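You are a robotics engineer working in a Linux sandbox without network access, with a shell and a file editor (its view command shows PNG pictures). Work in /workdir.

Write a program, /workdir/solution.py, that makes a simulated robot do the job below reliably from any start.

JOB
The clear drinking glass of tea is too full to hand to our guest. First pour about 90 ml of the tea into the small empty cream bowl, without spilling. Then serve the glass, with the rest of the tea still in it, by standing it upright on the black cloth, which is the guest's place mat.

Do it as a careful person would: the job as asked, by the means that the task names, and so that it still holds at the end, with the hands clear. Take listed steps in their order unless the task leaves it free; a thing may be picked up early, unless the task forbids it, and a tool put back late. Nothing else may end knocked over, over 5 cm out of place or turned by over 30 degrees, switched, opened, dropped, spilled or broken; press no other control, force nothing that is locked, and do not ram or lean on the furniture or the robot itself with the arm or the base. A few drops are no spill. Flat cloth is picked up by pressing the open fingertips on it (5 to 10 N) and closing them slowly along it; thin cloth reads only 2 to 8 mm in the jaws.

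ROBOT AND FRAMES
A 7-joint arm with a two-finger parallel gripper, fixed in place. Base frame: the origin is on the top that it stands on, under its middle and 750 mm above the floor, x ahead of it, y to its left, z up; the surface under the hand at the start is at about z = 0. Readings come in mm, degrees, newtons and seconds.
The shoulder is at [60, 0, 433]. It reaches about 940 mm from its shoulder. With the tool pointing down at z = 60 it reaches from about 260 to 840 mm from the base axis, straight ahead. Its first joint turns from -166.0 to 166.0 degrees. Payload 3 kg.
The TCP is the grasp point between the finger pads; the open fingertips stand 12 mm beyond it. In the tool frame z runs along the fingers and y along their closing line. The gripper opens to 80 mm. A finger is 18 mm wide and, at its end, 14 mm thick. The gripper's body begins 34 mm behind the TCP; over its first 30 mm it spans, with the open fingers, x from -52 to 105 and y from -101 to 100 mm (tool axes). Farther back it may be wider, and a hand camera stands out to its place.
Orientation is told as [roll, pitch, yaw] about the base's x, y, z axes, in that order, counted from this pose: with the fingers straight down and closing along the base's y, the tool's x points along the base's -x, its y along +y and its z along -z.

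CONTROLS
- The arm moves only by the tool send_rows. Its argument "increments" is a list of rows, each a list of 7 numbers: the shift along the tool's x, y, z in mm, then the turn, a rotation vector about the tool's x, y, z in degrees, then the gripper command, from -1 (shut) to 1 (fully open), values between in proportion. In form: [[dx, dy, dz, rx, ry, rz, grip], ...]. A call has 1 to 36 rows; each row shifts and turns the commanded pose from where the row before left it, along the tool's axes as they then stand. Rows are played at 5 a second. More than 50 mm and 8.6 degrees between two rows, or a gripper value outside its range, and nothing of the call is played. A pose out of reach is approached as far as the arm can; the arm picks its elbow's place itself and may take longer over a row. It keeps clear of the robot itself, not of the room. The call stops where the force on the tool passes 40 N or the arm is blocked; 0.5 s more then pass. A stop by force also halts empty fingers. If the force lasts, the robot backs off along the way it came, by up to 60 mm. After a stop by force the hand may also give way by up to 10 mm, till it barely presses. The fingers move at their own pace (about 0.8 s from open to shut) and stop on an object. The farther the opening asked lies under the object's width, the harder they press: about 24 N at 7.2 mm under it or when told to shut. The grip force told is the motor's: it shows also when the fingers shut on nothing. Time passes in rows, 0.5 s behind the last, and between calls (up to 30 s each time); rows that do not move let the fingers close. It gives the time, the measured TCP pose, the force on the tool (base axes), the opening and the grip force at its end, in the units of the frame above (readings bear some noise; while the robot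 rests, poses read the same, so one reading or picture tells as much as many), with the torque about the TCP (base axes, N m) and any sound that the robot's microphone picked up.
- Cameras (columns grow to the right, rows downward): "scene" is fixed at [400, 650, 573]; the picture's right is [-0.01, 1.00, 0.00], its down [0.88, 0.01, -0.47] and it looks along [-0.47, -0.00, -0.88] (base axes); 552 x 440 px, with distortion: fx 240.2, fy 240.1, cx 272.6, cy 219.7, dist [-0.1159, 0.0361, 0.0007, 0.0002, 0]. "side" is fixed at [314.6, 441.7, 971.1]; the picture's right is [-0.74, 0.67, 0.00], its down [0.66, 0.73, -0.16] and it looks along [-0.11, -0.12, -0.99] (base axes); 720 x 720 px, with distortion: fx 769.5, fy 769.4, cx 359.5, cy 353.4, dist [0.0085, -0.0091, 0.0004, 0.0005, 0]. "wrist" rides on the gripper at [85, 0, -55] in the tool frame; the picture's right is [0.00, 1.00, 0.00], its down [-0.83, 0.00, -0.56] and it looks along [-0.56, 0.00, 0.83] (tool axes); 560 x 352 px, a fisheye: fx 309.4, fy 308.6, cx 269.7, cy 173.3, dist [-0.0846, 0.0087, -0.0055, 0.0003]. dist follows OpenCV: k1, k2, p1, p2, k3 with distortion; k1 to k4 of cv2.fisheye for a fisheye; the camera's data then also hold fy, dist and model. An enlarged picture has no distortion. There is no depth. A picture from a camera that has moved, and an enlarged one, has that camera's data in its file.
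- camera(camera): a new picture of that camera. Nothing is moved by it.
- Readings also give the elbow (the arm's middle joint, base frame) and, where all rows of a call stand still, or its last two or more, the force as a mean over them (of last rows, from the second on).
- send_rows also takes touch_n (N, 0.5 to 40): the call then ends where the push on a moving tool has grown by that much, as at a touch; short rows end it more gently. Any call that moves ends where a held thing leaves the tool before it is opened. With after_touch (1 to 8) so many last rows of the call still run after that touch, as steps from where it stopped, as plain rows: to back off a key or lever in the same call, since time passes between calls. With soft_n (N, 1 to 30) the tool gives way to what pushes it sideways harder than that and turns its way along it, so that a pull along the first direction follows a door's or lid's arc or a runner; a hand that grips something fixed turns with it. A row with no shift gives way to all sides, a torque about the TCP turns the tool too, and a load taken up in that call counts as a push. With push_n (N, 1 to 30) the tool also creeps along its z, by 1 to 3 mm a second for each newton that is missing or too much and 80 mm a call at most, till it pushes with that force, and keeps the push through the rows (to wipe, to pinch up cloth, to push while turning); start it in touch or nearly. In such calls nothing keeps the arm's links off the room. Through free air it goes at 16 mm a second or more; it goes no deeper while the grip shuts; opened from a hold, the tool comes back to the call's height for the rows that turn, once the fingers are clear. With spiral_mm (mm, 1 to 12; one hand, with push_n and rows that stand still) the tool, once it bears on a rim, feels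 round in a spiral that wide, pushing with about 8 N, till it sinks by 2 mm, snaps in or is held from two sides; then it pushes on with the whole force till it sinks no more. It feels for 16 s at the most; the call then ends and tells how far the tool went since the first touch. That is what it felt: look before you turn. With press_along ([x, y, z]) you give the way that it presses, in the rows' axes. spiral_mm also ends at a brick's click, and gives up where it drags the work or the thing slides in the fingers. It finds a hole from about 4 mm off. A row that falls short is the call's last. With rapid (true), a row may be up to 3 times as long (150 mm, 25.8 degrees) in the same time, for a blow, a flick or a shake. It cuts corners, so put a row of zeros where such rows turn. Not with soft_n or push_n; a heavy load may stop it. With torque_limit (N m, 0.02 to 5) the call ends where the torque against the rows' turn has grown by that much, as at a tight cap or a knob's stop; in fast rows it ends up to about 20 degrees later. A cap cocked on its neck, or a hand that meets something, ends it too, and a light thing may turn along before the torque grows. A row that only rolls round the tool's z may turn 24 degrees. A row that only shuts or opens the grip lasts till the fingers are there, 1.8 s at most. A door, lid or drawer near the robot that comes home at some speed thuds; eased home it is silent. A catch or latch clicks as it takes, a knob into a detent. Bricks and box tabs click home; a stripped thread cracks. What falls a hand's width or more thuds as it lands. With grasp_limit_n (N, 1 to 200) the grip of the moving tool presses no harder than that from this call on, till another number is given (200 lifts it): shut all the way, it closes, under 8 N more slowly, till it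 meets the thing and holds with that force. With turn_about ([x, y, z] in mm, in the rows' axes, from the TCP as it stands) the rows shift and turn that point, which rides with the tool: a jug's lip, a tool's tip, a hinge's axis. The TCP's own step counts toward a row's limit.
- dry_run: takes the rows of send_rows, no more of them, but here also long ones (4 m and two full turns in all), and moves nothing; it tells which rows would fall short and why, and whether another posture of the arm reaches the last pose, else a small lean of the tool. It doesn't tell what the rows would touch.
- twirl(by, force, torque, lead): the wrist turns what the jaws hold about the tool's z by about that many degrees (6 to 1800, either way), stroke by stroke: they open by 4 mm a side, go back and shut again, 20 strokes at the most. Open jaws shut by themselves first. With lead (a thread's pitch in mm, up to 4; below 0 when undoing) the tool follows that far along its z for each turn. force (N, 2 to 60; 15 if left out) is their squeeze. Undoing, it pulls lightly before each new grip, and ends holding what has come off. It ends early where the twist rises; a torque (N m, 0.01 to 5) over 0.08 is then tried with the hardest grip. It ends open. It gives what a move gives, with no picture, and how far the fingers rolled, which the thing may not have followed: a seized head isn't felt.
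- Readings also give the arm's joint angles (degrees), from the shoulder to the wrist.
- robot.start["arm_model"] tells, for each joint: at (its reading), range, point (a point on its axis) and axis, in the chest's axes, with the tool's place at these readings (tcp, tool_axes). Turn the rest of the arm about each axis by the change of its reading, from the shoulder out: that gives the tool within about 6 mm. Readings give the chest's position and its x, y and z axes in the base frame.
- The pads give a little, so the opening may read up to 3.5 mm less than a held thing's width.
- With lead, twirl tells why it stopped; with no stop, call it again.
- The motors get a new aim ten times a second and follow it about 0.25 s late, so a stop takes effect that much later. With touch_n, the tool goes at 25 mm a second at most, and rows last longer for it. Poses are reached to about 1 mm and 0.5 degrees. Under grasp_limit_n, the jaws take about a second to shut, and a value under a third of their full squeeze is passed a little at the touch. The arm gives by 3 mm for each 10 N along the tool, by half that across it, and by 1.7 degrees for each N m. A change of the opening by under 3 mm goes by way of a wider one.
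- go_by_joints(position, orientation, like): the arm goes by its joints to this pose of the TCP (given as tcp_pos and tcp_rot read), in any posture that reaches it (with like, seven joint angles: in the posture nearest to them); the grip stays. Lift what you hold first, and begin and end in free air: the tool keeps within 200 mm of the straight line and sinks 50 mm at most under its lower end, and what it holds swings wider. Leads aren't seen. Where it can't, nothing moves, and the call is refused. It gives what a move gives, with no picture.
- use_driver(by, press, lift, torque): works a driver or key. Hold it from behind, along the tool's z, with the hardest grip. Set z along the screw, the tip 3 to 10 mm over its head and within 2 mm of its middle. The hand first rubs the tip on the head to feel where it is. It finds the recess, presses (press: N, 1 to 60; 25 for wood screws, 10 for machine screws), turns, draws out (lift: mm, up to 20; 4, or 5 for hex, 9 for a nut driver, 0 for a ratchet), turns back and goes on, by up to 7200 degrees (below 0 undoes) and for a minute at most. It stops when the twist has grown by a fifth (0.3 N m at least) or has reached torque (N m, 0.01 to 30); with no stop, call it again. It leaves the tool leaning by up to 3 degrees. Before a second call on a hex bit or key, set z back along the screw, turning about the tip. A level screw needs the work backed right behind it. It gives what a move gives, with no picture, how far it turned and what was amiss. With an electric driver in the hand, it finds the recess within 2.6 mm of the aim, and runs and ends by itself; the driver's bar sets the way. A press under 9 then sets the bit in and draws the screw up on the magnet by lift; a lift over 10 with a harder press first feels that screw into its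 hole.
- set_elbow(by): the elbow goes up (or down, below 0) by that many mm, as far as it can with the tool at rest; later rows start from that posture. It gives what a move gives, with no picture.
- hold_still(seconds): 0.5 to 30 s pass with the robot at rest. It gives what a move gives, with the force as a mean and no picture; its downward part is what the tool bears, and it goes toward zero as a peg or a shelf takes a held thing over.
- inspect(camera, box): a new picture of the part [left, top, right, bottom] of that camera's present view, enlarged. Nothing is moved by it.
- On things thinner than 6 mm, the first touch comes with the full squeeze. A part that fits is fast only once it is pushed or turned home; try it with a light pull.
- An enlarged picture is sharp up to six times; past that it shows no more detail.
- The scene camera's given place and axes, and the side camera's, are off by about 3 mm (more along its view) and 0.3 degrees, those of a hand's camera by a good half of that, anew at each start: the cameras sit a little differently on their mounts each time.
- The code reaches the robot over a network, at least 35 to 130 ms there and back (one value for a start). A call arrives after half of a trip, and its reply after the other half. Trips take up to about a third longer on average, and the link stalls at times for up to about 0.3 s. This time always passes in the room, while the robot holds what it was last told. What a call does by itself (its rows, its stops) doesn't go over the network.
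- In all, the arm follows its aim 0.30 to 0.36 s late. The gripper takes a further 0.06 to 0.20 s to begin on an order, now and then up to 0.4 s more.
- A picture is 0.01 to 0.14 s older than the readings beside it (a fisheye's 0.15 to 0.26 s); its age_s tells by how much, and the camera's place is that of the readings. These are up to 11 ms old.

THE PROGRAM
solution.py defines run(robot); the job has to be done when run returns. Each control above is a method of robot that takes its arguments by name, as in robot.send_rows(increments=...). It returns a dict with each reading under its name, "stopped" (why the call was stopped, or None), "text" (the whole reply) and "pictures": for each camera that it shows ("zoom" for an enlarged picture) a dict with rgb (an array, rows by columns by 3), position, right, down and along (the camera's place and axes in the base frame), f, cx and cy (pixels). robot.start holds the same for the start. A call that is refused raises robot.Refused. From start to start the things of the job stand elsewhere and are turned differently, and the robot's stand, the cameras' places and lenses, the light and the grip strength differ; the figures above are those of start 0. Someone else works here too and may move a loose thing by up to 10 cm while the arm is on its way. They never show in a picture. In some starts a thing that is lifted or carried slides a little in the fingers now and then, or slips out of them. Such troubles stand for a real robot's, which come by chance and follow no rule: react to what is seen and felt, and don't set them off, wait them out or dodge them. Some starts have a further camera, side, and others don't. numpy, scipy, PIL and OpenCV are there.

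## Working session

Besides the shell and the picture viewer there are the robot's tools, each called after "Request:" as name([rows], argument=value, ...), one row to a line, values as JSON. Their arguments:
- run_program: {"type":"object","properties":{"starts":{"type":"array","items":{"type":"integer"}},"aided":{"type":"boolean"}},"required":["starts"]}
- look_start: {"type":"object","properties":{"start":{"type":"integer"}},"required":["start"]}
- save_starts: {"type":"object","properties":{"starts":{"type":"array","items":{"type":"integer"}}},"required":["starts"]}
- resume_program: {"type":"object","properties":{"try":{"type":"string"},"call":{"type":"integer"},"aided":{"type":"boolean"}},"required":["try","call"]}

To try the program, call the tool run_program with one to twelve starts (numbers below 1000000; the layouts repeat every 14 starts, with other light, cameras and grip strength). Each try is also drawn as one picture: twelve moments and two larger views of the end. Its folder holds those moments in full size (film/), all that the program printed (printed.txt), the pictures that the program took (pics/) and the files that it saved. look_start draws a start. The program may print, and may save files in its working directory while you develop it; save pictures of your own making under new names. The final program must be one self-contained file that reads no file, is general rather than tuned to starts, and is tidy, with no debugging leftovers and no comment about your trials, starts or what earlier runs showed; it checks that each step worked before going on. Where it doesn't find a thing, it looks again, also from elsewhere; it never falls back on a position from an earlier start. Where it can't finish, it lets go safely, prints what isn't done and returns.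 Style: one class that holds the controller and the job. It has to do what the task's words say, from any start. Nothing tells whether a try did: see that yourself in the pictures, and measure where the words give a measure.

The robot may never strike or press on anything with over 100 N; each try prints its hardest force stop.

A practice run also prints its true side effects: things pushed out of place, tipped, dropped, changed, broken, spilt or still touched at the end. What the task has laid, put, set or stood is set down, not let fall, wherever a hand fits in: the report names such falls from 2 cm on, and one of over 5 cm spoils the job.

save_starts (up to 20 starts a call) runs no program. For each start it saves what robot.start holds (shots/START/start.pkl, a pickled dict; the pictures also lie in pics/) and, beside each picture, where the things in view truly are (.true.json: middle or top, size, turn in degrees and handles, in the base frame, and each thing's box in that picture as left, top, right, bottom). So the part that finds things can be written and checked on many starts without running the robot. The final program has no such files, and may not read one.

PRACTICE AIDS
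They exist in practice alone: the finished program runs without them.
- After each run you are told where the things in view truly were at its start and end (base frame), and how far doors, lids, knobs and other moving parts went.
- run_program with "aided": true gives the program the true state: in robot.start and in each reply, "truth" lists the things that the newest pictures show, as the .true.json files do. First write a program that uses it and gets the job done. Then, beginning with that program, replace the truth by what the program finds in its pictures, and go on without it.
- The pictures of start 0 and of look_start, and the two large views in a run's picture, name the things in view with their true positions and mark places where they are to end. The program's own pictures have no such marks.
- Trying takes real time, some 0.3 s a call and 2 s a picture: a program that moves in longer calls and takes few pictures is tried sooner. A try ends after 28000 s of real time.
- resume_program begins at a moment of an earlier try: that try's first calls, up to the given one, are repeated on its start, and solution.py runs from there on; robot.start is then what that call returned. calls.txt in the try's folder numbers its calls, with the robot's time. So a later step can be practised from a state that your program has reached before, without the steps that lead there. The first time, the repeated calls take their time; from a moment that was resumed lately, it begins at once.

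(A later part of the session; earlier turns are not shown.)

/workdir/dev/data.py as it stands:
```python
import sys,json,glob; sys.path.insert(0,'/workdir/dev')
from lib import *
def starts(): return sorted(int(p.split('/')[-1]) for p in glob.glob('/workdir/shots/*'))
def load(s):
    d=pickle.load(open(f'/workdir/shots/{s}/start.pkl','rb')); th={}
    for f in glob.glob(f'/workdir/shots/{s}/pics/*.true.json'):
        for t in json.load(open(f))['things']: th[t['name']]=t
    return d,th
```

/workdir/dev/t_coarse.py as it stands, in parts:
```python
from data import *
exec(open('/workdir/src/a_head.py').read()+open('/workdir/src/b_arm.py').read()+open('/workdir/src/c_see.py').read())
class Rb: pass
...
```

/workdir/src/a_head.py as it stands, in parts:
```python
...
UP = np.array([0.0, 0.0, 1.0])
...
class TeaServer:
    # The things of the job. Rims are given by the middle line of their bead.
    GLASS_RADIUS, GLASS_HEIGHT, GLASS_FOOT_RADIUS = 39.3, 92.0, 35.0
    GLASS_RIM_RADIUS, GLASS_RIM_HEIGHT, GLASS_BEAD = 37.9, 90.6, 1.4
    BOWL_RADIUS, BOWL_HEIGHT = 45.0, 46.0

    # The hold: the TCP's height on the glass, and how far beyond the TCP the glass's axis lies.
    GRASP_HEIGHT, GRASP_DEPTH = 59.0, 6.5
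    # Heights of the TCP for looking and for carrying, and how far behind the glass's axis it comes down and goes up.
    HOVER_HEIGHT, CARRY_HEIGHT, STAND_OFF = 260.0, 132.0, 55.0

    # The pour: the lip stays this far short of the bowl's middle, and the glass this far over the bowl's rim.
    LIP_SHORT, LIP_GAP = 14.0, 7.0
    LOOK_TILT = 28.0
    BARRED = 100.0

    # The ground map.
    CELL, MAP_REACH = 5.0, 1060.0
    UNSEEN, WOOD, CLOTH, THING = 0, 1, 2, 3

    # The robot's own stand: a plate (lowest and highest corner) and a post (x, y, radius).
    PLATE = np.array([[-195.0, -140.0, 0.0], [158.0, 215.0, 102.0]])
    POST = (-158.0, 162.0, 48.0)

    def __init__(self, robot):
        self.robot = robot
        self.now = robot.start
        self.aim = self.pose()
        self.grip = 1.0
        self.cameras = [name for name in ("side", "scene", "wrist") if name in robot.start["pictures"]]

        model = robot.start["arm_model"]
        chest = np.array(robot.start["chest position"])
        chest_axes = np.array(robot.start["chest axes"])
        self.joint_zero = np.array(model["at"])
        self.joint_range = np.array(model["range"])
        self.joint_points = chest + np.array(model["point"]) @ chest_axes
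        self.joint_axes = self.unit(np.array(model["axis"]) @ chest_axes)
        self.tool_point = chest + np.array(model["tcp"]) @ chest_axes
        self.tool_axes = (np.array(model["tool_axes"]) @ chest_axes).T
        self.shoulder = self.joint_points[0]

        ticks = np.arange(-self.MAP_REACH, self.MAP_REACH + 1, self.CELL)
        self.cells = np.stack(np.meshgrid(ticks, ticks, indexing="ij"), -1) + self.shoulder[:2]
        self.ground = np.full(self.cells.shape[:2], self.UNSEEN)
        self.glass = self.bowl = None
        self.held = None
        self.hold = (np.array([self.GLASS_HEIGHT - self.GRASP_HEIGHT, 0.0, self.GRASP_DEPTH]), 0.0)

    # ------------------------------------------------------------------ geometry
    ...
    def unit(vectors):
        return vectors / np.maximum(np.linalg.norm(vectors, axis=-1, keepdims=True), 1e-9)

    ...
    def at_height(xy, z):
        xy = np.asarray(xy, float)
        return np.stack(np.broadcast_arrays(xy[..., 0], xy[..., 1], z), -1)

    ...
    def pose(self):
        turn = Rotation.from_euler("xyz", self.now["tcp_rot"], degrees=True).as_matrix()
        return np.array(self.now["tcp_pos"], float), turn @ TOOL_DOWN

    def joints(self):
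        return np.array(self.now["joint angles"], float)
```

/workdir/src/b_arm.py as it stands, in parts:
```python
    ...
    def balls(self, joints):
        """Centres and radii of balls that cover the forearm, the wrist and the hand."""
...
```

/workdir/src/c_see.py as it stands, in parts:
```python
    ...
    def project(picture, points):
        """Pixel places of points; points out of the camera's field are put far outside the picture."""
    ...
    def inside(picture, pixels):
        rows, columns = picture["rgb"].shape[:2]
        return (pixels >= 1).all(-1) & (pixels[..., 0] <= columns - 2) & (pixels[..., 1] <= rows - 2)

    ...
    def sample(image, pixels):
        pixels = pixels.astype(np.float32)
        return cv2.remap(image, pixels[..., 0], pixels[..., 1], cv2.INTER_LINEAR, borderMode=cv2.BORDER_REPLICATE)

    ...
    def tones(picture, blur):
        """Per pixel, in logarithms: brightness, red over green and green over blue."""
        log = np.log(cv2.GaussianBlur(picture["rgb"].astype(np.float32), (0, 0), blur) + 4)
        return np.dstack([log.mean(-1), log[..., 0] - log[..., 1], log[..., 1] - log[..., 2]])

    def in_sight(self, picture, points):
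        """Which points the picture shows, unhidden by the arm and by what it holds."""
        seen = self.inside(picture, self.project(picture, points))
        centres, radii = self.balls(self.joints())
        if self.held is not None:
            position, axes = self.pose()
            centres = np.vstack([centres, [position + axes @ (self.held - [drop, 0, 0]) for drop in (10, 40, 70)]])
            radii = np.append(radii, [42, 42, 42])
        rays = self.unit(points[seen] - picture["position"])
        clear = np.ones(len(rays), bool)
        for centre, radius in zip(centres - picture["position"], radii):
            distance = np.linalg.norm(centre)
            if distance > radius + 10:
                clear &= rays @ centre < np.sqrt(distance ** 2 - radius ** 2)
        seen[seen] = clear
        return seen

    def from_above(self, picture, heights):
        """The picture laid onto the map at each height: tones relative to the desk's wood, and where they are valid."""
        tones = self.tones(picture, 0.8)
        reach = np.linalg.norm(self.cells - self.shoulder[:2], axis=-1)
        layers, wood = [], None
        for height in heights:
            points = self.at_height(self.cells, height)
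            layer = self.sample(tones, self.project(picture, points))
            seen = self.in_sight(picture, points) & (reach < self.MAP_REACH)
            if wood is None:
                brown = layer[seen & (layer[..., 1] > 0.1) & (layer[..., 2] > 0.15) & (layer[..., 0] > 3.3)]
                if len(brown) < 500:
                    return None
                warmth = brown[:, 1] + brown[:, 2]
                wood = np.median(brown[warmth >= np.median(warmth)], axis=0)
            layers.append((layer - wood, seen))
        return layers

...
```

View /workdir/dev/m.png

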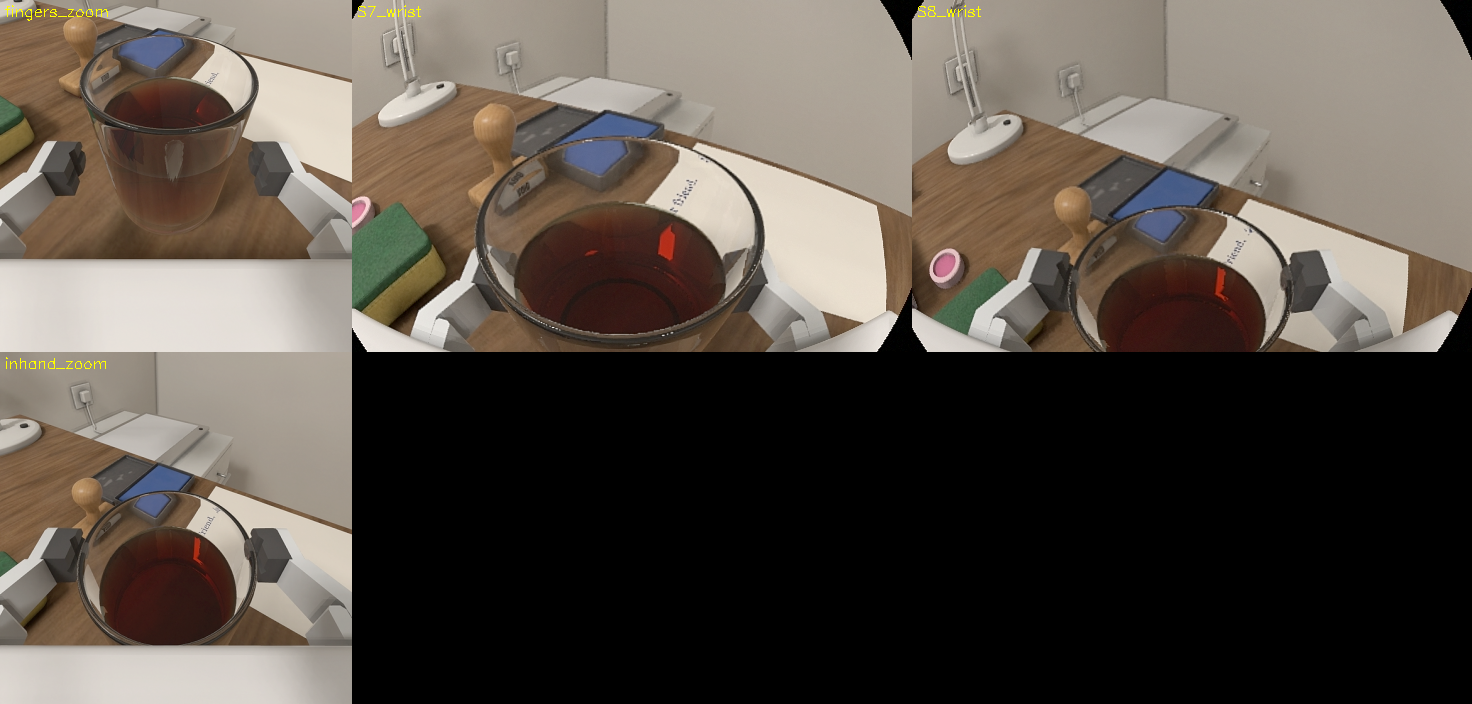

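```bash
cd /workdir; python3 - <<'E'
p='src/c_see.py'; s=open(p).read()
old=s[s.index('    def in_sight('):s.index('    def from_above(')]
new='''    def in_sight(self, picture, points):
        """Which points the picture shows, unhidden by the arm and by the glass in its hand."""
        seen = self.inside(picture, self.project(picture, points))
        rays = self.unit(points[seen] - picture["position"])
        clear = np.ones(len(rays), bool)
        centres, radii = self.balls(self.joints())
        if picture.get("riding"):
            position, axes = self.pose()
            pads = [(0, y, z) for y in (-48, 48) for z in (5, -10)] + [(0, y, -26) for y in (-62, 62)]
            centres, radii = position + np.array(pads) @ axes.T, np.full(len(pads), 13.0)
            clear &= rays @ axes[:, 2] > -0.38 * (rays @ axes[:, 0])
        for centre, radius in zip(centres - picture["position"], radii):
            distance = np.linalg.norm(centre)
            if distance > radius + 10:
                clear &= rays @ centre < np.sqrt(distance ** 2 - radius ** 2)
        if self.holding:
            rim, axis = self.held_rim(self.hold)
            for drop in np.linspace(0, self.GLASS_HEIGHT, 5):
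                centre = rim - drop * axis - picture["position"]
                crossing = rays * ((centre @ axis) / np.minimum(rays @ axis, -1e-3))[:, None]
                clear &= np.linalg.norm(crossing - centre, axis=-1) > self.GLASS_RADIUS + 2
        seen[seen] = clear
        return seen

'''
s=s.replace(old,new)
open(p,'w').write(s)
p='src/a_head.py'; s=open(p).read()
s=s.replace('''        self.held = None
        self.hold = (np.array([self.GLASS_HEIGHT - self.GRASP_HEIGHT, 0.0, self.GRASP_DEPTH]), 0.0)
''','''        self.holding = False
        self.hold = self.good_hold()
''')
s+='''    def good_hold(self):
        """A hold is the middle of the glass's rim in the tool frame and the glass's forward lean in the fingers."""
        return np.array([self.GLASS_RIM_HEIGHT - self.GRASP_HEIGHT, 0.0, self.GRASP_DEPTH, 0.0])

    def held_rim(self, holds):
        """The middle of the rim and the glass's axis in the base frame, for a stack of holds."""
        position, axes = self.pose()
        lean = np.radians(holds[..., 3:])
        return position + holds[..., :3] @ axes.T, np.cos(lean) * axes[:, 0] + np.sin(lean) * axes[:, 2]

'''
open(p,'w').write(s)
E
cat > src/d_fit.py <<'E'
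    # ------------------------------------------------------------------ measuring

    def circles(self, centres, axes, radii, count=64):
        """Points round a stack of circles, anticlockwise as seen from the tips of their axes."""
        first = self.unit(np.cross(axes, [1.0, 0.0, 0.0]) + 1e-6)
        second = np.cross(axes, first)
        angles = np.linspace(0, 2 * np.pi, count, endpoint=False)[:, None]
        spokes = np.cos(angles) * first[..., None, :] + np.sin(angles) * second[..., None, :]
        return centres[..., None, :] + spokes * np.asarray(radii)[..., None, None]

    def along_outline(self, picture, image, outlines, shifts):
        """The image's values along a stack of outlines, at each of the given shifts outward (in pixels)."""
        pixels = self.project(picture, outlines)
        tangent = self.unit(np.roll(pixels, -1, -2) - np.roll(pixels, 1, -2))
        outward = np.stack([-tangent[..., 1], tangent[..., 0]], -1)
        return [self.sample(image, pixels + shift * outward) for shift in shifts]

    @staticmethod
    def grid(spans, steps):
        ticks = [np.arange(-round(span / step), round(span / step) + 1) * step for span, step in zip(spans, steps)]
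        return np.stack(np.meshgrid(*ticks, indexing="ij"), -1).reshape(-1, len(ticks))

    def search(self, score, start, spans, steps):
        """Where round the start score(stack, slack) is highest, and that score. Slack is the search's coarseness."""
        steps = np.array(steps, float)
        stack = start + self.grid(spans, steps)
        scores = np.concatenate([score(part, 1.0) for part in np.array_split(stack, len(stack) // 4000 + 1)])
        results = []
        for _ in range(3):
            best = stack[scores.argmax()]
            scores[(np.abs(stack - best) < 2.5 * steps).all(-1)] = -np.inf
            for share in (0.5, 0.25, 0.25, 0.1, 0.04):
                near = best + self.grid(2 * steps * share, steps * share)
                values = score(near, share if share > 0.3 else 0.0)
                best = near[values.argmax()]
            results.append((best, values.max()))
        return max(results, key=lambda result: result[1])

    def rim_score(self, picture, distance, step):
        """A score for stacks of outlines: how much of each runs along a thin dark line like the glass's rim."""
        scale = picture["f"] / distance
        light = self.tones(picture, max(0.6, 0.25 * scale))[..., 0]
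        kernel = cv2.getStructuringElement(cv2.MORPH_ELLIPSE, (2 * int(2 * scale + 1) + 1,) * 2)
        line = np.tanh(cv2.morphologyEx(light, cv2.MORPH_BLACKHAT, kernel) / 0.3)
        images = {slack: cv2.GaussianBlur(line, (0, 0), max(0.6, scale * (0.3 + 0.5 * step * slack)))
                  for slack in (0.0, 0.5, 1.0)}

        def score(outlines, slack):
            gap = scale * (2.5 + step * slack)
            inner, on, outer = self.along_outline(picture, images[slack], outlines, (-gap, 0, gap))
            return (on - 0.35 * (inner + outer)).mean(-1)

        return score

    def edge_score(self, picture, likeness, distance, step):
        """A score for stacks of outlines: for how much of each the likeness ends just there."""
        scale = picture["f"] / distance
        images = {slack: cv2.GaussianBlur(likeness.astype(np.float32), (0, 0), max(0.6, scale * (0.4 + 0.5 * step * slack)))
                  for slack in (0.0, 0.5, 1.0)}

        def score(outlines, slack):
            gap = scale * (1.0 + 0.5 * step * slack)
            inner, outer = self.along_outline(picture, images[slack], outlines, (-gap, gap))
            return inner - outer

        return score

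    def fit_glass(self, picture, near, span):
        """The place of a standing glass within the span round a place, and how well its rim is seen there."""
        step = max(1.0, span / 25)
        middle = self.at_height(near, self.GLASS_RIM_HEIGHT)
        rim = self.rim_score(picture, np.linalg.norm(middle - picture["position"]), step)

        def score(places, slack):
            return rim(self.circles(self.at_height(places, self.GLASS_RIM_HEIGHT), UP, self.GLASS_RIM_RADIUS), slack)

        return self.search(score, near[:2], (span, span), (step, step))

    def fit_hold(self, picture):
        """How the glass sits in the fingers, and how well its rim is seen there."""
        rim = self.rim_score(picture, 90.0, 2.0)

        def score(holds, slack):
            return rim(self.circles(*self.held_rim(holds), self.GLASS_RIM_RADIUS), slack)

        return self.search(score, self.good_hold() + [-12, 0, 2, 0], (26, 2, 14, 18), (2, 2, 2, 3))

    def fit_fingers(self, picture):
        """The tool's y at which the picture shows the plane midway between the open fingers."""
        light = self.tones(picture, 0.9)[..., 0]
        edges = np.tanh(np.hypot(cv2.Sobel(light, cv2.CV_32F, 1, 0), cv2.Sobel(light, cv2.CV_32F, 0, 1)) / 0.8)
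        position, axes = self.pose()
        y, z = (ticks.ravel() for ticks in np.meshgrid(np.arange(33, 70, 0.5), np.arange(-25, 16, 0.5)))
        finger = (y > 33 + 0.6 * np.maximum(-z - 8, 0)) & (y < 58 + 0.6 * np.maximum(4 - z, 0))
        y, z = y[finger], z[finger]
        middles = np.arange(-6, 6, 0.1)[:, None]
        sides = []
        for sign in (-1, 1):
            points = np.stack(np.broadcast_arrays(5.0, middles + sign * y, z), -1)
            side = self.sample(edges, self.project(picture, position + points @ axes.T))
            sides.append(self.unit(side - side.mean(-1, keepdims=True)))
        match = (sides[0] * sides[1]).sum(-1)
        return middles[match.argmax(), 0], match.max()

E
cat > dev/logs.py <<'E'
from data import *
exec(''.join(open(f).read() for f in sorted(glob.glob('/workdir/src/[a-f]*.py'))))
np.set_printoptions(precision=1,suppress=True,linewidth=200)
class Rb: pass
def runs(pat): return sorted(glob.glob(f'/workdir/runs/{pat}/log.pkl'))
def open_run(f):
    L=pickle.load(open(f,'rb')); r=Rb(); r.start=dict(L[0]['state'],pictures={'wrist':0,'scene':0}); t=TeaServer(r)
    for l in L: l['pic']['riding']='wrist' in l['name']
    return t,L
def G(l): return np.array(l['truth']['brush water glass']['centre'],float)
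def B(l): return np.array(l['truth']['brush bowl']['centre'],float)
E
cat > dev/t_fit.py <<'E'
from logs import *
rng=np.random.default_rng(0)
for f in runs('01[12]*'):
    t,L=open_run(f); out=f.split('/')[-2][4:]+':'; out2='    '
    for l in L:
        n=l['name']; t.now=l['state']; pos,ax=t.pose(); t0=time.process_time()
        if n in('S2_wrist_g_zoom','S3_wrist','S4_wrist','S5_wrist'):
            p,sc=t.fit_glass(l['pic'],G(l)[:2]+rng.uniform(-8,8,2),25 if n[1]=='2' else 12); e=np.r_[p-G(l)[:2],0]@ax
            out+=f' {n[:2]} {sc:.2f} y{e[1]:+.1f} z{e[2]:+.1f}'
            if n[1]!='2': d,m=t.fit_fingers(l['pic']); out+=f' f{d:+.1f}({m:.2f})'
        if n in('S7_wrist','S8_wrist','P2_wrist','C1_wrist') and t.now['width']>70:
            h,sc=t.fit_hold(l['pic']); rim,a=t.held_rim(h); e=(rim-44.6*a-G(l))@ax
            out2+=f' {n[:2]} {sc:.2f} {h} t{np.degrees(np.arccos(a[2])):.1f}/{l["truth"]["brush water glass"]["tilt"]} e{e[0]:+.1f},{e[2]:+.1f}'
    print(out); print(out2)
print(time.process_time()-t0)
E
cd dev; time python3 t_fit.py
```

```text
start0: S2 0.58 y-0.1 z-2.1 S3 0.48 y-0.6 z-1.0 f-0.7(0.86) S4 0.44 y-0.9 z-0.6 f-1.2(0.87) S5 0.48 y-0.4 z-0.8 f-0.7(0.85)
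     S7 0.66 [33.  -0.8  4.7 -2.5] t2.3/0 e+0.7,+0.5 S8 0.68 [32.8 -0.6  5.  -2.7] t2.4/0 e+1.1,+0.7 P2 0.67 [32.1 -0.9  5.5 -2.5] t25.4/28 e-0.1,+0.9 C1 0.56 [32.3 -0.1  7.  -2.5] t2.8/1 e+0.1,+2.8
start13: S2 0.54 y+0.0 z+3.8 S3 0.36 y-0.9 z+4.9 f+0.1(0.69) S4 0.32 y+3.6 z+4.8 f+0.1(0.83) S5 0.26 y+3.0 z+1.9 f+0.5(0.76)
     S7 0.63 [33.9  0.3  3.1 -3.5] t3.7/0 e+3.4,+0.8 S8 0.63 [34.4  0.7  3.1 -2. ] t2.1/0 e+3.8,-0.9 P2 0.67 [33.5  0.3  3.5 -7.9] t19.8/23 e+3.3,-0.4 C1 0.55 [32.9  0.   6.9 -5.4] t5.6/7 e+4.4,-1.0
start2: S2 0.48 y+1.0 z+1.4 S3 0.45 y+0.9 z+6.1 f+0.3(0.91) S4 0.52 y+0.6 z+2.0 f-0.0(0.91) S5 0.54 y+0.8 z+1.7 f-0.0(0.90)
     S7 0.56 [32.8  0.3  8.8 -2.1] t1.9/0 e+1.0,+3.1
start101: S2 0.44 y-0.1 z+2.7 S3 0.31 y-0.5 z+5.1 f-0.7(0.86) S4 0.28 y-2.0 z+12.7 f-0.1(0.89) S5 0.30 y-2.8 z+9.8 f-0.5(0.87)
     S7 0.71 [34.9 -0.1  2.9 -1.5] t1.7/0 e+4.5,-2.7 S8 0.59 [35.2 -0.5  2.9 -2.2] t2.3/0 e+4.4,-2.2 P2 0.66 [34.4  0.2  3.1 -1.4] t26.4/28 e+4.1,-3.1 C1 0.65 [32.6 -0.6  6.1 -5. ] t4.9/2 e+4.6,-2.0
start102: S2 0.46 y+1.1 z+1.8 S3 0.42 y+0.7 z+4.2 f+0.9(0.87) S4 0.38 y-0.4 z+5.7 f+0.9(0.89) S5 0.45 y+0.8 z-0.4 f+0.8(0.88)
     S7 0.61 [32.3  0.8  5.6 -1.6] t1.7/0 e+1.8,+0.3 S8 0.72 [31.8  0.9  6.6 -2. ] t1.9/1 e+1.1,+1.1 P2 0.66 [31.3  0.1  8.6 -2.8] t24.7/27 e+2.0,+2.0 C1 0.65 [25.   0.9  8.1 -2.5] t2.4/0 e+1.3,+1.4
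start103: S2 0.51 y-0.1 z-2.3 S3 0.51 y+0.1 z+1.8 f+0.4(0.86) S4 0.66 y+0.6 z-1.3 f+0.5(0.90) S5 0.64 y+0.7 z-0.4 f+0.6(0.90)
     S7 0.72 [31.4  0.4  4.2 -2.1] t2.2/0 e+0.4,-0.5 S8 0.68 [31.8  0.7  4.5 -2.1] t2.1/0 e+1.1,-0.0 P2 0.66 [31.1  0.8  4.9 -1.3] t26.4/28 e+0.5,+0.3 C1 0.64 [31.5  0.4  4.  -2.6] t2.3/1 e+0.2,+0.3
start104: S2 0.46 y+0.9 z+2.8 S3 0.37 y-0.6 z+1.9 f+0.5(0.63) S4 0.23 y+3.8 z+3.4 f+0.6(0.78) S5 0.27 y+3.4 z+1.1 f+0.7(0.80)
     S7 0.58 [35.5  0.3  3.2 -3.5] t3.4/0 e+3.8,-0.3 S8 0.60 [35.7  0.2  2.5 -2.8] t2.6/0 e+4.5,-1.5 P2 0.65 [35.3  0.7  3.8 -2.7] t25.1/28 e+3.6,+0.2 C1 0.59 [35.6  0.6  2.3 -2.7] t2.8/0 e+3.7,-1.4
start105: S2 0.45 y+0.2 z+0.8 S3 0.43 y+0.2 z+2.7 f+0.4(0.91) S4 0.30 y-0.2 z-1.6 f+0.2(0.90) S5 0.37 y+0.0 z-1.8 f+0.1(0.88)
     S7 0.60 [32.8  0.2  3.4 -2.6] t2.6/0 e+1.9,-0.6 S8 0.70 [33.  -0.2  3.3 -1.4] t1.4/0 e+2.4,-1.8 P2 0.63 [32.5  0.2  3.8 -5.4] t22.5/24 e+1.9,-0.4 C1 0.57 [32.8  0.2  2.8 -5.8] t5.9/4 e+1.9,-1.2
start106: S2 0.47 y+0.2 z+0.3 S3 0.45 y+0.1 z+1.4 f+0.9(0.81) S4 0.29 y-1.6 z+1.6 f+0.5(0.79) S5 0.37 y+0.4 z-3.1 f+0.7(0.83)
     S7 0.60 [33.5  0.9  2.1 -2.4] t2.6/0 e+2.5,-1.8 S8 0.61 [32.7  1.   2.3 -3.2] t3.2/0 e+1.6,-0.3 P2 0.63 [26.7  0.4  1.3 -0.7] t27.3/30 e+2.1,-1.4 C1 0.47 [26.8 -0.6  0.6 -0.3] t0.6/2 e+1.5,-2.8
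start107: S2 0.44 y-1.6 z-1.3 S3 0.43 y-1.5 z-0.3 f-1.1(0.77) S4 0.38 y-1.0 z+0.0 f-0.8(0.75) S5 0.46 y-0.8 z-0.7 f-0.7(0.79)
     S7 0.59 [32.3 -0.7  7.5 -2.6] t2.5/0 e+0.1,+2.3 S8 0.55 [32.4 -0.9  7.6 -2.9] t2.8/0 e+0.5,+3.0 P2 0.67 [33.4 -1.3  7.3 -2.3] t25.8/28 e+1.1,+2.2 C1 0.58 [32.  -0.3  7.4 -2.9] t2.6/0 e-0.3,+1.9
start108: S2 0.40 y-0.8 z+3.6 S3 0.29 y-0.4 z+6.0 f-0.1(0.76) S4 0.27 y-3.2 z+3.2 f+0.2(0.76) S5 0.23 y-0.2 z+0.5 f-0.0(0.75)
     S7 0.65 [34.6 -0.4  4.1 -2.6] t2.7/0 e+3.4,+0.7 S8 0.64 [34.5 -0.3  4.2 -2.7] t2.8/0 e+2.8,+0.5 P2 0.62 [33.9  0.   3.9 -2.8] t24.7/28 e+2.6,-0.0 C1 0.57 [34.3 -0.3  5.4 -2.4] t2.2/0 e+3.0,+2.0
start109: S2 0.45 y-0.1 z+2.9 S3 0.34 y-0.5 z+3.9 f-0.0(0.63) S4 0.31 y+3.9 z+3.3 f+0.1(0.77) S5 0.30 y+3.0 z+0.0 f+0.2(0.78)
     S7 0.63 [36.1 -0.4  3.6 -2.9] t2.9/0 e+4.6,-1.1 S8 0.60 [36.1  0.1  3.5 -2.3] t2.3/0 e+4.5,-1.8 P2 0.64 [35.4  0.8  4.6 -2.1] t25.9/28 e+4.6,-1.2 C1 0.64 [35.8 -0.5  2.9 -2.1] t2.2/0 e+4.8,-2.6
start110: S2 0.46 y-0.8 z+3.3 S3 0.46 y-1.6 z+0.6 f-1.8(0.53) S4 0.37 y-1.2 z+1.5 f-1.4(0.82) S5 0.41 y-1.5 z+1.4 f-1.5(0.76)
     S7 0.66 [32.1 -1.3  8.6 -3. ] t2.9/0 e+0.8,+3.8 S8 0.69 [31.6 -1.3  8.8 -2.6] t2.4/0 e+0.4,+3.2 P2 0.66 [32.1 -1.3  8.2 -2.2] t25.8/28 e+0.4,+2.9 C1 0.66 [32.  -1.2  9.  -2.2] t2.0/0 e+0.2,+3.5
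start111: S2 0.45 y-1.5 z+2.9 S3 0.42 y-1.4 z+5.9 f-1.2(0.67) S4 0.36 y+2.3 z+5.2 f-0.8(0.81) S5 0.28 y-1.3 z+1.2 f-0.9(0.72)
     S7 0.67 [33.2 -0.9  7.6 -3.6] t3.5/0 e+1.9,+2.5 S8 0.53 [ 0.  -1.   8.4 -1.9] t1.9/1 e+2.0,+2.1 P2 0.65 [  3.   -0.6  15.7 -21.6] t6.4/29 e-11.1,-15.0 C1 0.58 [ -2.   -0.6  10.8 -21.8] t21.5/22 e+0.8,+1.8
start99: S2 0.45 y-0.6 z+2.1 S3 0.44 y-1.2 z+4.6 f-1.5(0.70) S4 0.34 y-1.0 z+0.6 f-1.3(0.76) S5 0.42 y-1.5 z+0.4 f-1.6(0.76)
     S7 0.62 [33.2 -1.4  7.3 -4. ] t3.7/0 e+1.1,+3.3 S8 0.67 [33.6 -1.2  7.1 -3.4] t3.1/0 e+1.0,+2.9 P2 0.66 [33.7 -1.1  6.3 -3.2] t24.9/28 e+1.4,+2.2 C1 0.58 [32.9 -1.   8.  -6.8] t6.5/3 e+0.7,+1.4
1.2821000005658334e-05
real	0m51.417s
user	0m46.234s
sys	0m6.540s
```

```bash
cd /workdir/dev; cat > t_fing.py <<'E'
from logs import *
# mean picture of the fingers in a virtual camera at the nominal mount, aligned across runs
ims=[]
for f in runs('01[12]*'):
    t,L=open_run(f)
    l=[l for l in L if l['name']=='S2_wrist'][0]; t.now=l['state']; pos,ax=t.pose(); p=l['pic']
    print(f.split('/')[-2],((p['position']-pos)@ax),np.round(p['along']@ax,3).tolist(),round(p['f'],1),p['cx'],p['cy'],t.now['width'])
    y,z=np.meshgrid(np.arange(-80,80,0.2),np.arange(25,-35,-0.2))
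    P=np.stack([0*y+9,y,z],-1); im=t.sample(p['rgb'],t.project(p,pos+P@ax.T)).copy()
    for yy in(-54,-40,40,54): cv2.line(im,(int((yy+80)*5),0),(int((yy+80)*5),40),(0,255,0),1)
    for x0 in (0,330,700): cv2.line(im,(x0,int((25-12)*5)),(x0+100,int((25-12)*5)),(0,255,0),1)
    ims.append(im[...,::-1])
cv2.imwrite('m.png',np.vstack([np.hstack(ims[i:i+2]) for i in (0,2,8)]))
E
python3 t_fing.py
```

```text
011_start0 [ 85.2  -0.3 -55.7] [-0.565, 0.001, 0.825] 309.4 269.7 173.3 80.2
011_start13 [ 85.7  -0.1 -55.7] [-0.562, 0.001, 0.827] 309.4 269.7 173.3 79.9
011_start2 [ 86.3   0.6 -54.3] [-0.562, -0.0, 0.827] 309.4 269.7 173.3 80.1
012_start101 [ 85.3  -0.9 -56.3] [-0.561, 0.001, 0.828] 309.4 269.7 173.3 80.2
012_start102 [ 86.3   1.7 -55. ] [-0.563, 0.001, 0.827] 309.4 269.7 173.3 80.2
012_start103 [ 85.7   1.1 -55.7] [-0.562, -0.001, 0.827] 309.4 269.7 173.3 79.9
012_start104 [ 85.5   1.  -55.4] [-0.564, 0.001, 0.826] 309.4 269.7 173.3 79.9
012_start105 [ 85.7   1.2 -55.5] [-0.563, -0.001, 0.826] 309.4 269.7 173.3 80.0
012_start106 [ 85.4   0.8 -55.7] [-0.562, -0.001, 0.827] 309.4 269.7 173.3 80.0
012_start107 [ 86.7   0.3 -54.4] [-0.562, 0.001, 0.827] 309.4 269.7 173.3 80.2
012_start108 [ 85.8  -1.5 -55.7] [-0.561, -0.001, 0.828] 309.4 269.7 173.3 79.9
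012_start109 [ 85.5   0.6 -55.7] [-0.562, 0.0, 0.827] 309.4 269.7 173.3 80.1
012_start110 [ 85.8  -0.8 -55.5] [-0.562, -0.001, 0.827] 309.4 269.7 173.3 80.0
012_start111 [ 86.4  -0.3 -54.3] [-0.563, 0.0, 0.826] 309.4 269.7 173.3 79.9
012_start99 [ 86.1   0.7 -54.5] [-0.563, 0.0, 0.827] 309.4 269.7 173.3 79.9
```

View /workdir/dev/m.png

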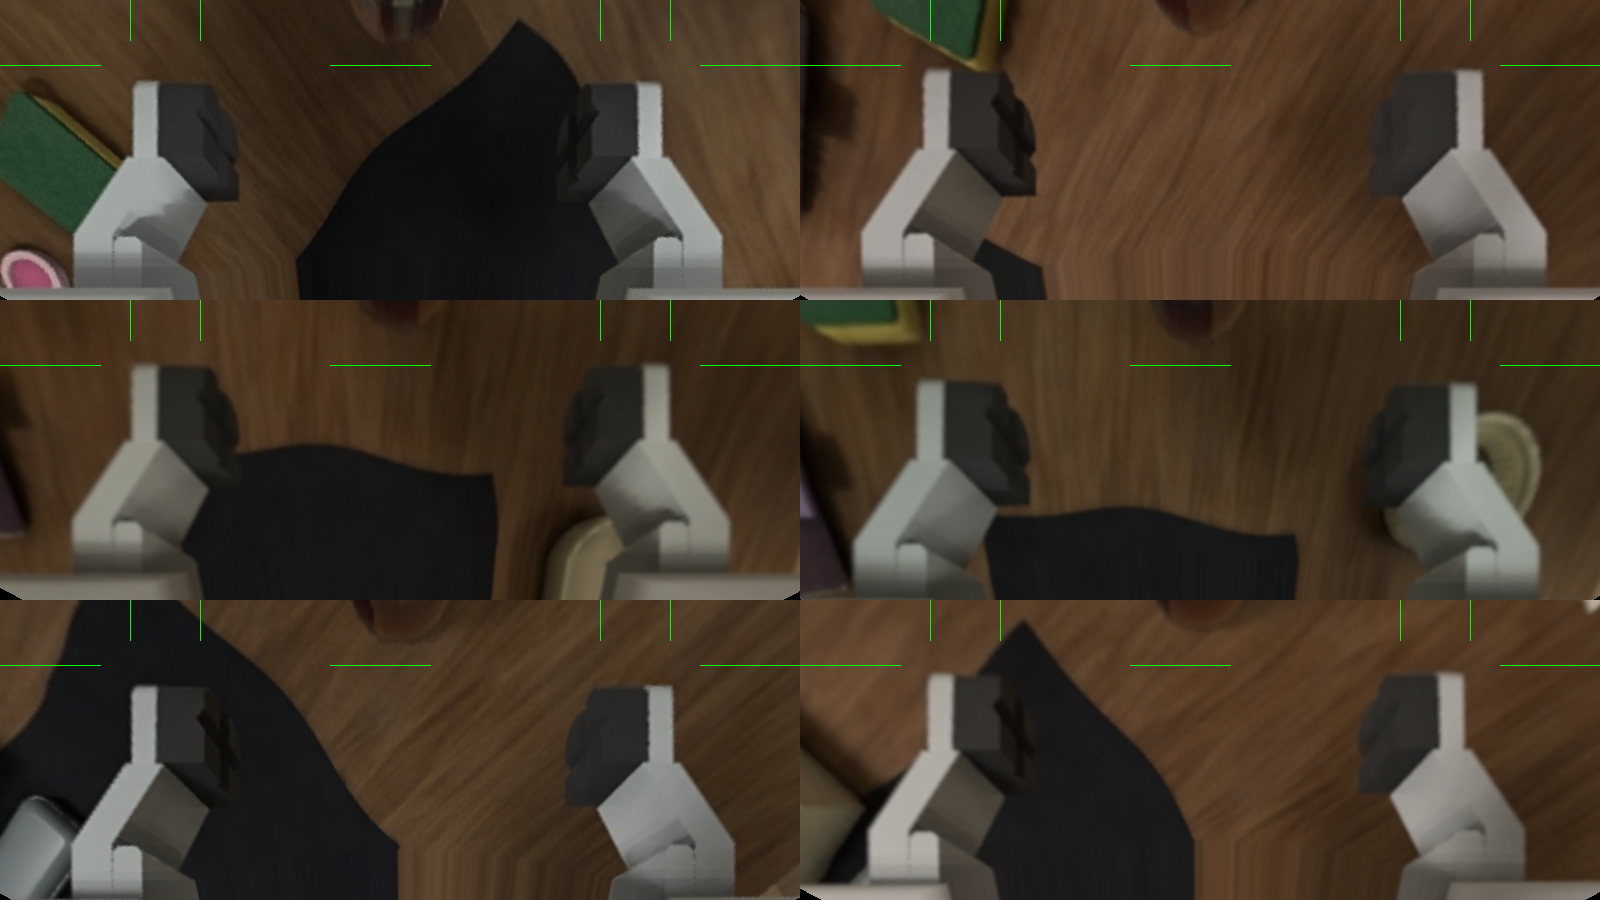

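```bash
cd /workdir; python3 - <<'E'
p='src/d_fit.py'; s=open(p).read()
old=s[s.index('    def fit_fingers('):]
new='''    def fit_mount(self, picture):
        """The hand camera's true place in the tool frame, from the open fingers' outline, and how well that is seen."""
        corners = np.array(self.FINGER_OUTLINE)
        lengths = np.append(0, np.linalg.norm(np.diff(corners, axis=0), axis=-1).cumsum())
        finger = np.stack([np.interp(np.arange(0, lengths[-1], 1.0), lengths, column) for column in corners.T], -1)
        position, axes = self.pose()
        outline = position + np.vstack([finger[::-1], finger * [1, -1, 1]]) @ axes.T
        edge = self.edge_score(picture, self.tones(picture, 0.5)[..., 0], 130.0, 1.0)

        def score(shifts, slack):
            return np.tanh(edge(outline - (shifts @ axes.T)[:, None], slack) / 0.5).mean(-1)

        shift, quality = self.search(score, np.zeros(3), (7, 7, 7), (1, 1, 1))
        return (picture["position"] - position) @ axes + shift, quality

'''
s=s.replace(old,new); open(p,'w').write(s)
p='src/a_head.py'; s=open(p).read()
s=s.replace('''    # The robot's own stand''','''    # The edge of a finger's white part as the hand camera sees it, in the tool frame.
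    FINGER_OUTLINE = [(9, 39.5, -14.3), (9, 48.9, -4.8), (9, 48.9, 10.0), (9, 53.8, 10.0), (9, 53.8, -4.0),
                      (9, 66.0, -21.0), (9, 66.0, -26.0)]
    # The robot's own stand''')
open(p,'w').write(s)
E
cd dev; cat > t_mount.py <<'E'
from logs import *
D=[]
for s in starts():
    d,th=load(s); r=Rb(); r.start=d; t=TeaServer(r); D.append((t,d['pictures']['wrist']))
for it in range(2):
    M=[];Q=[]
    for t,p in D[::2] if it==0 else D:
        m,q=t.fit_mount(p); M.append(m);Q.append(q)
    M=np.array(M); print(M.mean(0),M.std(0),np.min(Q),np.mean(Q))
    # mean rectified picture with zero-mean offsets
    acc=0
    for (t,p),m in zip(D[::2] if it==0 else D,M-M.mean(0)+[85,0,-55]):
        pos,ax=t.pose(); q=dict(p,position=pos+ax@m)
        y,z=np.meshgrid(np.arange(-75,75.01,0.1),np.arange(16,-30,-0.1))
        acc=acc+t.sample(t.tones(p,0.3)[...,0],t.project(q,pos+np.stack([0*y+9,y,z],-1)@ax.T))
    acc=(acc+acc[:,::-1])[:,1050:]; acc=(acc-acc.min())/np.ptp(acc)
    im=cv2.cvtColor((acc*255).astype(np.uint8),cv2.COLOR_GRAY2BGR); im=cv2.resize(im,None,fx=2,fy=2)
    pts=np.array([[(c[1]-30)*20,(16-c[2])*20] for c in TeaServer.FINGER_OUTLINE]).astype(np.int32)
    cv2.polylines(im,[pts],False,(0,255,0),1); cv2.imwrite('m.png',im)
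    break
E
python3 t_mount.py
```

```text
[ 84.3   0.4 -54.3] [1.6 0.8 1.9] 0.6085384 0.7083913
```

View /workdir/dev/m.png

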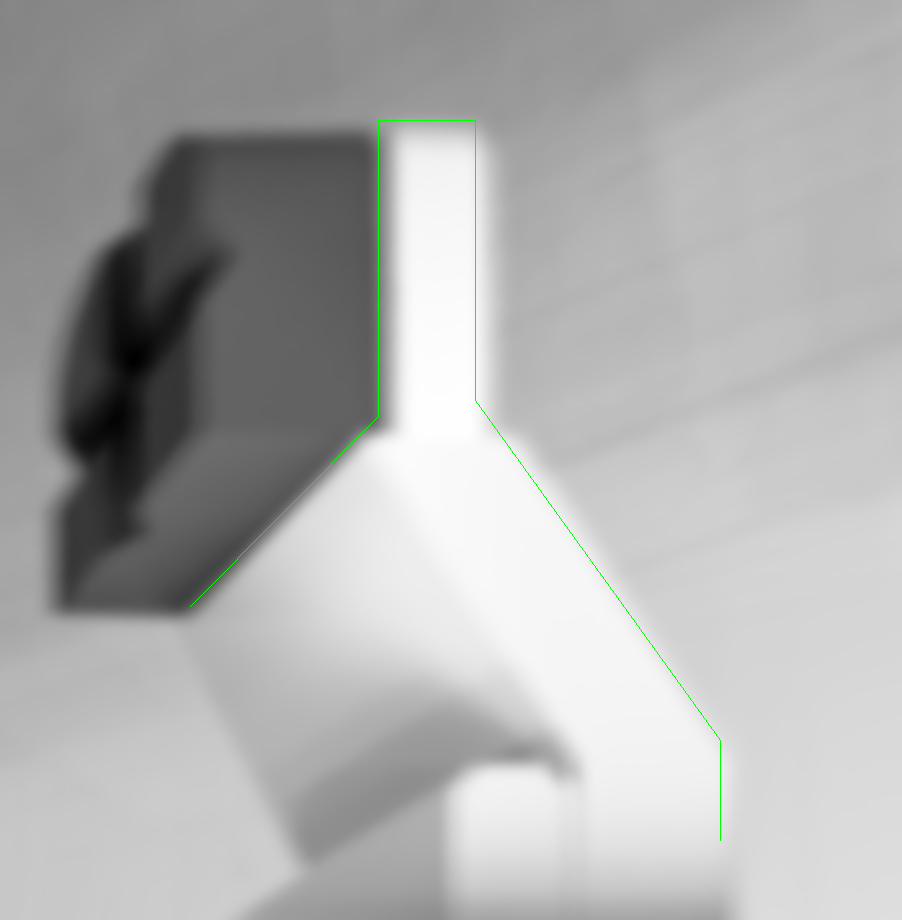

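```bash
cd /workdir; python3 - <<'E'
p='src/a_head.py'; s=open(p).read()
a=s.index('    FINGER_OUTLINE'); b=s.index("    # The robot's own stand")
s=s[:a]+'''    FINGER_OUTLINE = [(9, 39.6, -14.7), (9, 48.0, -6.0), (9, 49.3, -5.3), (9, 49.3, 9.7), (9, 54.6, 9.7),
                      (9, 54.6, -4.8), (9, 56.2, -5.9), (9, 66.7, -21.5), (9, 66.7, -26.0)]
'''+s[b:]
s=s.replace('''    GLASS_RIM_RADIUS, GLASS_RIM_HEIGHT, GLASS_BEAD = 37.9, 90.6, 1.4
''','''    GLASS_RIM_RADIUS, GLASS_RIM_HEIGHT = 37.9, 90.6
    # Seen from close by, the dark line on the glass's rim seems to lean toward the camera by this angle.
    RIM_SKEW = 2.5
''')
open(p,'w').write(s)
p='src/d_fit.py'; s=open(p).read()
a=s.index('    def fit_glass('); b=s.index("    def fit_mount(")
s=s[:a]+'''    def rims(self, picture, middles, axes):
        """The dark line of the glass's rim as this picture would show it, for a stack of poses of the glass."""
        toward = picture["position"] - middles
        skew = np.radians(self.RIM_SKEW) * self.unit(toward - axes * (toward * axes).sum(-1, keepdims=True))
        return self.circles(middles, self.unit(axes + skew), self.GLASS_RIM_RADIUS)

    def fit_glass(self, picture, near, span):
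        """The place of a standing glass within the span round a place, and how well its rim is seen there."""
        step = max(1.5, span / 20)
        middle = self.at_height(near, self.GLASS_RIM_HEIGHT)
        rim = self.rim_score(picture, np.linalg.norm(middle - picture["position"]), step)

        def score(middles, slack):
            return rim(self.rims(picture, middles, UP), slack) - 0.002 * (middles[:, 2] - middle[2]) ** 2

        return self.search(score, middle, (span, span, 2), (step, step, 2))

    def fit_hold(self, picture):
        """How the glass sits in the fingers, and how well its rim is seen there."""
        rim = self.rim_score(picture, 90.0, 2.0)

        def score(holds, slack):
            return rim(self.rims(picture, *self.held_rim(holds)), slack)

        return self.search(score, self.good_hold() + [-12, 0, 2, 0], (26, 0, 14, 21), (2, 1, 2, 3))

'''+s[b:]
open(p,'w').write(s)
E
cd dev; sed -i 's/D\[::2\] if it==0 else D/D/g' t_mount.py; python3 t_mount.py
cat >> logs.py <<'E'
def calibrate(t,L):
    l=[l for l in L if l['name']=='S2_wrist'][0]; t.now=l['state']; m,q=t.fit_mount(l['pic'])
    for l in L:
        if l['pic']['riding'] or l['name'] in('inhand_zoom','fingers_zoom'):
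            t.now=l['state']; pos,ax=t.pose(); l['pic0']=l['pic']; l['pic']=dict(l['pic'],position=pos+ax@m,riding=True)
    return m,q
E
cat > t_fit.py <<'E'
from logs import *
rng=np.random.default_rng(0)
for f in runs('01[12]*'):
    t,L=open_run(f); m,q=calibrate(t,L); out=f.split('/')[-2][9:]+f': {m} {q:.2f}'; out2='    '
    for l in L:
        n=l['name']; t.now=l['state']; pos,ax=t.pose(); t0=time.process_time()
        if n in('S1_wrist','S5_wrist'): mm,qq=t.fit_mount(l['pic0']); out+=f' d{mm-m}'
        if n in('S2_wrist_g_zoom','S4_wrist','S5_wrist'):
            p,sc=t.fit_glass(l['pic'],G(l)[:2]+rng.uniform(-8,8,2),25 if n[1]=='2' else 12); e=np.r_[p[:2]-G(l)[:2],0]@ax
            out+=f' {n[:2]} {sc:.2f} {e[1]:+.1f} {e[2]:+.1f} h{p[2]:.1f}'
        if n in('S7_wrist','P2_wrist','C1_wrist') and t.now['width']>70:
            h,sc=t.fit_hold(l['pic']); rim,a=t.held_rim(h); e=(rim-44.6*a-G(l))@ax
            out2+=f' {n[:2]} {sc:.2f} {h} t{np.degrees(np.arccos(a[2])):.1f}/{l["truth"]["brush water glass"]["tilt"]} e{e[0]:+.1f},{e[2]:+.1f}'
    print(out); print(out2)
E
time python3 t_fit.py
```

```text
[ 84.9   0.3 -55. ] [1.5 1.  1.8] 0.34076428 0.7002944
0: [ 87.6   0.2 -56.5] 0.94 d[-0.8  0.9 -0.3] S2 0.75 +0.5 -3.1 h93.9 S4 0.49 +0.1 -1.8 h92.5 d[-0.4  0.1 -0. ] S5 0.61 +0.3 -0.5 h92.9
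     S7 0.66 [34.8  0.   4.1 -0. ] t0.3/0 e+2.5,-2.1 P2 0.67 [34.3 -0.2  4.8 -0.1] t27.8/28 e+2.1,-1.8 C1 0.56 [34.2 -0.1  4.6  0. ] t0.3/1 e+1.9,-1.5
13: [ 83.8  -0.6 -55.3] 0.94 d[-0.6  0.4  0.1] S2 0.77 -0.5 -2.5 h94.8 S4 0.43 +0.2 -1.3 h92.9 d[ 0.  -0.   0.2] S5 0.63 -0.3 -1.5 h92.9
     S7 0.63 [32.3  0.   3.7 -0.9] t1.1/0 e+1.7,-0.6 P2 0.67 [31.8 -0.1  4.3 -5.3] t22.4/23 e+1.3,-1.6 C1 0.55 [31.   0.3  6.9 -2.8] t3.0/7 e+2.4,-3.0
2: [ 87.4   0.6 -57.6] 0.94 d[-0.8  0.2 -0.1] S2 0.68 +0.8 -2.6 h94.9 S4 0.58 +0.7 -2.5 h92.3 d[ 0.  -0.1 -0.1] S5 0.62 +0.9 -1.4 h92.4
     S7 0.56 [34.3  0.1  4.9  0.2] t0.4/0 e+2.4,-2.7
101: [ 83.6  -0.1 -53.9] 0.92 d[-0.8  0.5  0.1] S2 0.68 +0.7 -2.3 h94.9 S4 0.53 +0.3 -1.8 h92.4 d[-0. -0. -0.] S5 0.70 +0.3 -1.4 h92.2
     S7 0.71 [32.7  0.4  4.9  1. ] t0.8/0 e+2.2,-2.6 P2 0.66 [32.8  0.1  5.8  1.2] t28.9/28 e+2.5,-2.4 C1 0.65 [30.2  0.1  8.6 -2.5] t2.5/2 e+2.1,-1.5
102: [ 86.7   0.6 -56. ] 0.95 d[-0.7 -0.1  0.2] S2 0.76 +0.4 -2.9 h94.8 S4 0.61 -0.3 -2.0 h92.5 d[-0.1 -0.  -0.1] S5 0.73 +0.0 -1.5 h92.4
     S7 0.61 [33.2  0.   3.9  0.8] t0.8/0 e+2.7,-3.3 P2 0.66 [31.8 -0.1  6.9 -0.2] t27.3/27 e+2.4,-1.7 C1 0.65 [26.1  0.1  7.1  0. ] t0.1/0 e+2.3,-1.5
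103: [ 87.4   0.7 -55.5] 0.95 d[-0.4  0.2 -0.1] S2 0.75 -0.8 -3.1 h94.0 S4 0.63 +0.0 -1.0 h91.3 d[-0.1  0.   0. ] S5 0.74 +0.1 -0.8 h92.1
     S7 0.72 [32.9  0.2  4.2  0.4] t0.5/0 e+1.9,-2.5 P2 0.66 [33.2  0.2  5.1  1.4] t29.0/28 e+2.6,-1.6 C1 0.64 [32.9  0.2  4.3 -0.1] t0.2/1 e+1.6,-1.3
104: [ 83.7   0.4 -54.2] 0.94 d[-0.2  0.7 -0.2] S2 0.71 +0.4 -2.9 h94.7 S4 0.40 +0.0 -2.0 h92.7 d[ 0.1 -0.  -0.1] S5 0.52 -0.2 -2.1 h92.7
     S7 0.58 [33.4 -0.1  4.  -0.9] t0.9/0 e+1.6,-1.5 P2 0.65 [33.3  0.2  4.8 -0.2] t27.6/28 e+1.6,-0.7 C1 0.59 [33.5  0.1  3.8 -0.3] t0.4/0 e+1.5,-1.8
105: [ 86.3   0.8 -54.6] 0.94 d[-0.2  0.2 -0. ] S2 0.74 -0.3 -2.6 h94.5 S4 0.39 +0.0 -1.2 h92.6 d[-0.1  0.1  0. ] S5 0.62 -0.1 -1.5 h92.9
     S7 0.60 [33.2 -0.2  4.3 -0.1] t0.2/0 e+2.3,-1.7 P2 0.63 [33.1 -0.1  4.6 -2.9] t25.0/24 e+2.4,-1.6 C1 0.57 [33.   0.2  4.1 -3.6] t3.6/4 e+2.0,-1.6
106: [ 86.    0.3 -54.4] 0.95 d[-0.8  0.2  0.2] S2 0.76 -1.1 -2.9 h94.5 S4 0.46 -0.1 -2.2 h92.1 d[0.  0.  0.1] S5 0.53 -0.5 -2.2 h92.5
     S7 0.60 [33.3  0.2  3.1  0. ] t0.3/0 e+2.3,-2.7 P2 0.63 [26.9  0.   2.8  1.7] t29.7/30 e+2.3,-1.8 C1 0.47 [27.  -0.5  2.3  2.1] t1.8/2 e+1.7,-3.0
107: [ 88.    1.2 -56. ] 0.92 d[ 0.2  0.4 -0.2] S2 0.67 -0.9 -2.3 h94.8 S4 0.39 -0.1 -1.8 h92.6 d[-0.1  0.  -0.1] S5 0.51 +0.1 -2.0 h92.7
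     S7 0.59 [34.6 -0.2  5.1  0. ] t0.1/0 e+2.4,-2.1 P2 0.68 [34.5 -0.1  5.7  0.1] t28.2/28 e+2.2,-1.3 C1 0.58 [34.1  0.2  5.2 -0.5] t0.2/0 e+1.8,-2.2
108: [ 84.7  -0.9 -55.8] 0.94 d[-0.9 -0.4  0.3] S2 0.69 +0.1 -2.2 h95.2 S4 0.44 -0.3 -1.5 h92.4 d[0.1 0.  0.1] S5 0.57 -0.0 -1.2 h92.5
     S7 0.65 [33.4  0.1  3.6 -0.2] t0.5/0 e+2.2,-1.6 P2 0.62 [33.1  0.2  3.8 -0.5] t27.0/28 e+1.8,-1.8 C1 0.57 [32.9 -0.1  3.9  0.1] t0.3/0 e+1.6,-1.4
109: [ 83.2   1.  -54.2] 0.95 d[-0.6  0.5  0.1] S2 0.71 +0.3 -3.2 h95.0 S4 0.37 +0.4 -1.8 h92.6 d[ 0.3 -0.   0. ] S5 0.52 +0.5 -1.9 h92.8
     S7 0.63 [33.4 -0.2  5.  -0.4] t0.5/0 e+1.9,-1.6 P2 0.65 [33.4  0.2  5.7  0.6] t28.6/28 e+2.5,-2.1 C1 0.64 [33.4  0.   4.8  0.4] t0.4/0 e+2.4,-2.6
110: [ 87.    0.5 -58. ] 0.89 d[-0.3  0.  -0.4] S2 0.72 +0.3 -1.7 h95.0 S4 0.53 +0.5 -1.4 h92.4 d[ 0.1  0.1 -0.1] S5 0.55 +0.0 -0.6 h92.6
     S7 0.66 [33.3 -0.1  5.9 -0.6] t0.6/0 e+1.9,-0.7 P2 0.66 [33.5  0.1  5.9  0.2] t28.2/28 e+1.8,-1.3 C1 0.66 [33.4  0.   5.4  0.3] t0.6/0 e+1.6,-2.0
111: [ 85.9   0.7 -55.3] 0.94 d[-0.8  0.7 -0.2] S2 0.79 -0.0 -2.3 h94.6 S4 0.45 +3.3 +6.0 h89.2 d[-0.   0.1  0. ] S5 0.63 -0.3 -0.9 h92.9
     S7 0.67 [33.  -0.   6.1 -1.1] t1.0/0 e+1.6,-0.9 P2 0.65 [  2.1   0.3  14.7 -19.3] t8.7/29 e-12.6,-17.7 C1 0.58 [ -2.1   0.    9.4 -19.9] t19.6/22 e+0.1,-1.0
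99: [ 86.4   2.  -56.7] 0.94 d[-0.5 -0.4  0.5] S2 0.75 +0.4 -2.9 h94.3 S4 0.46 +0.7 -1.8 h92.6 d[-0.  0. -0.] S5 0.52 +0.2 -2.0 h92.7
     S7 0.62 [34.  -0.1  5.  -1.6] t1.4/0 e+1.8,-0.8 P2 0.66 [34.2  0.1  4.8 -0.8] t27.4/28 e+1.9,-1.1 C1 0.59 [33.5  0.   6.7 -4.2] t3.9/3 e+1.2,-1.9
real	0m35.276s
user	0m32.755s
sys	0m2.737s
```

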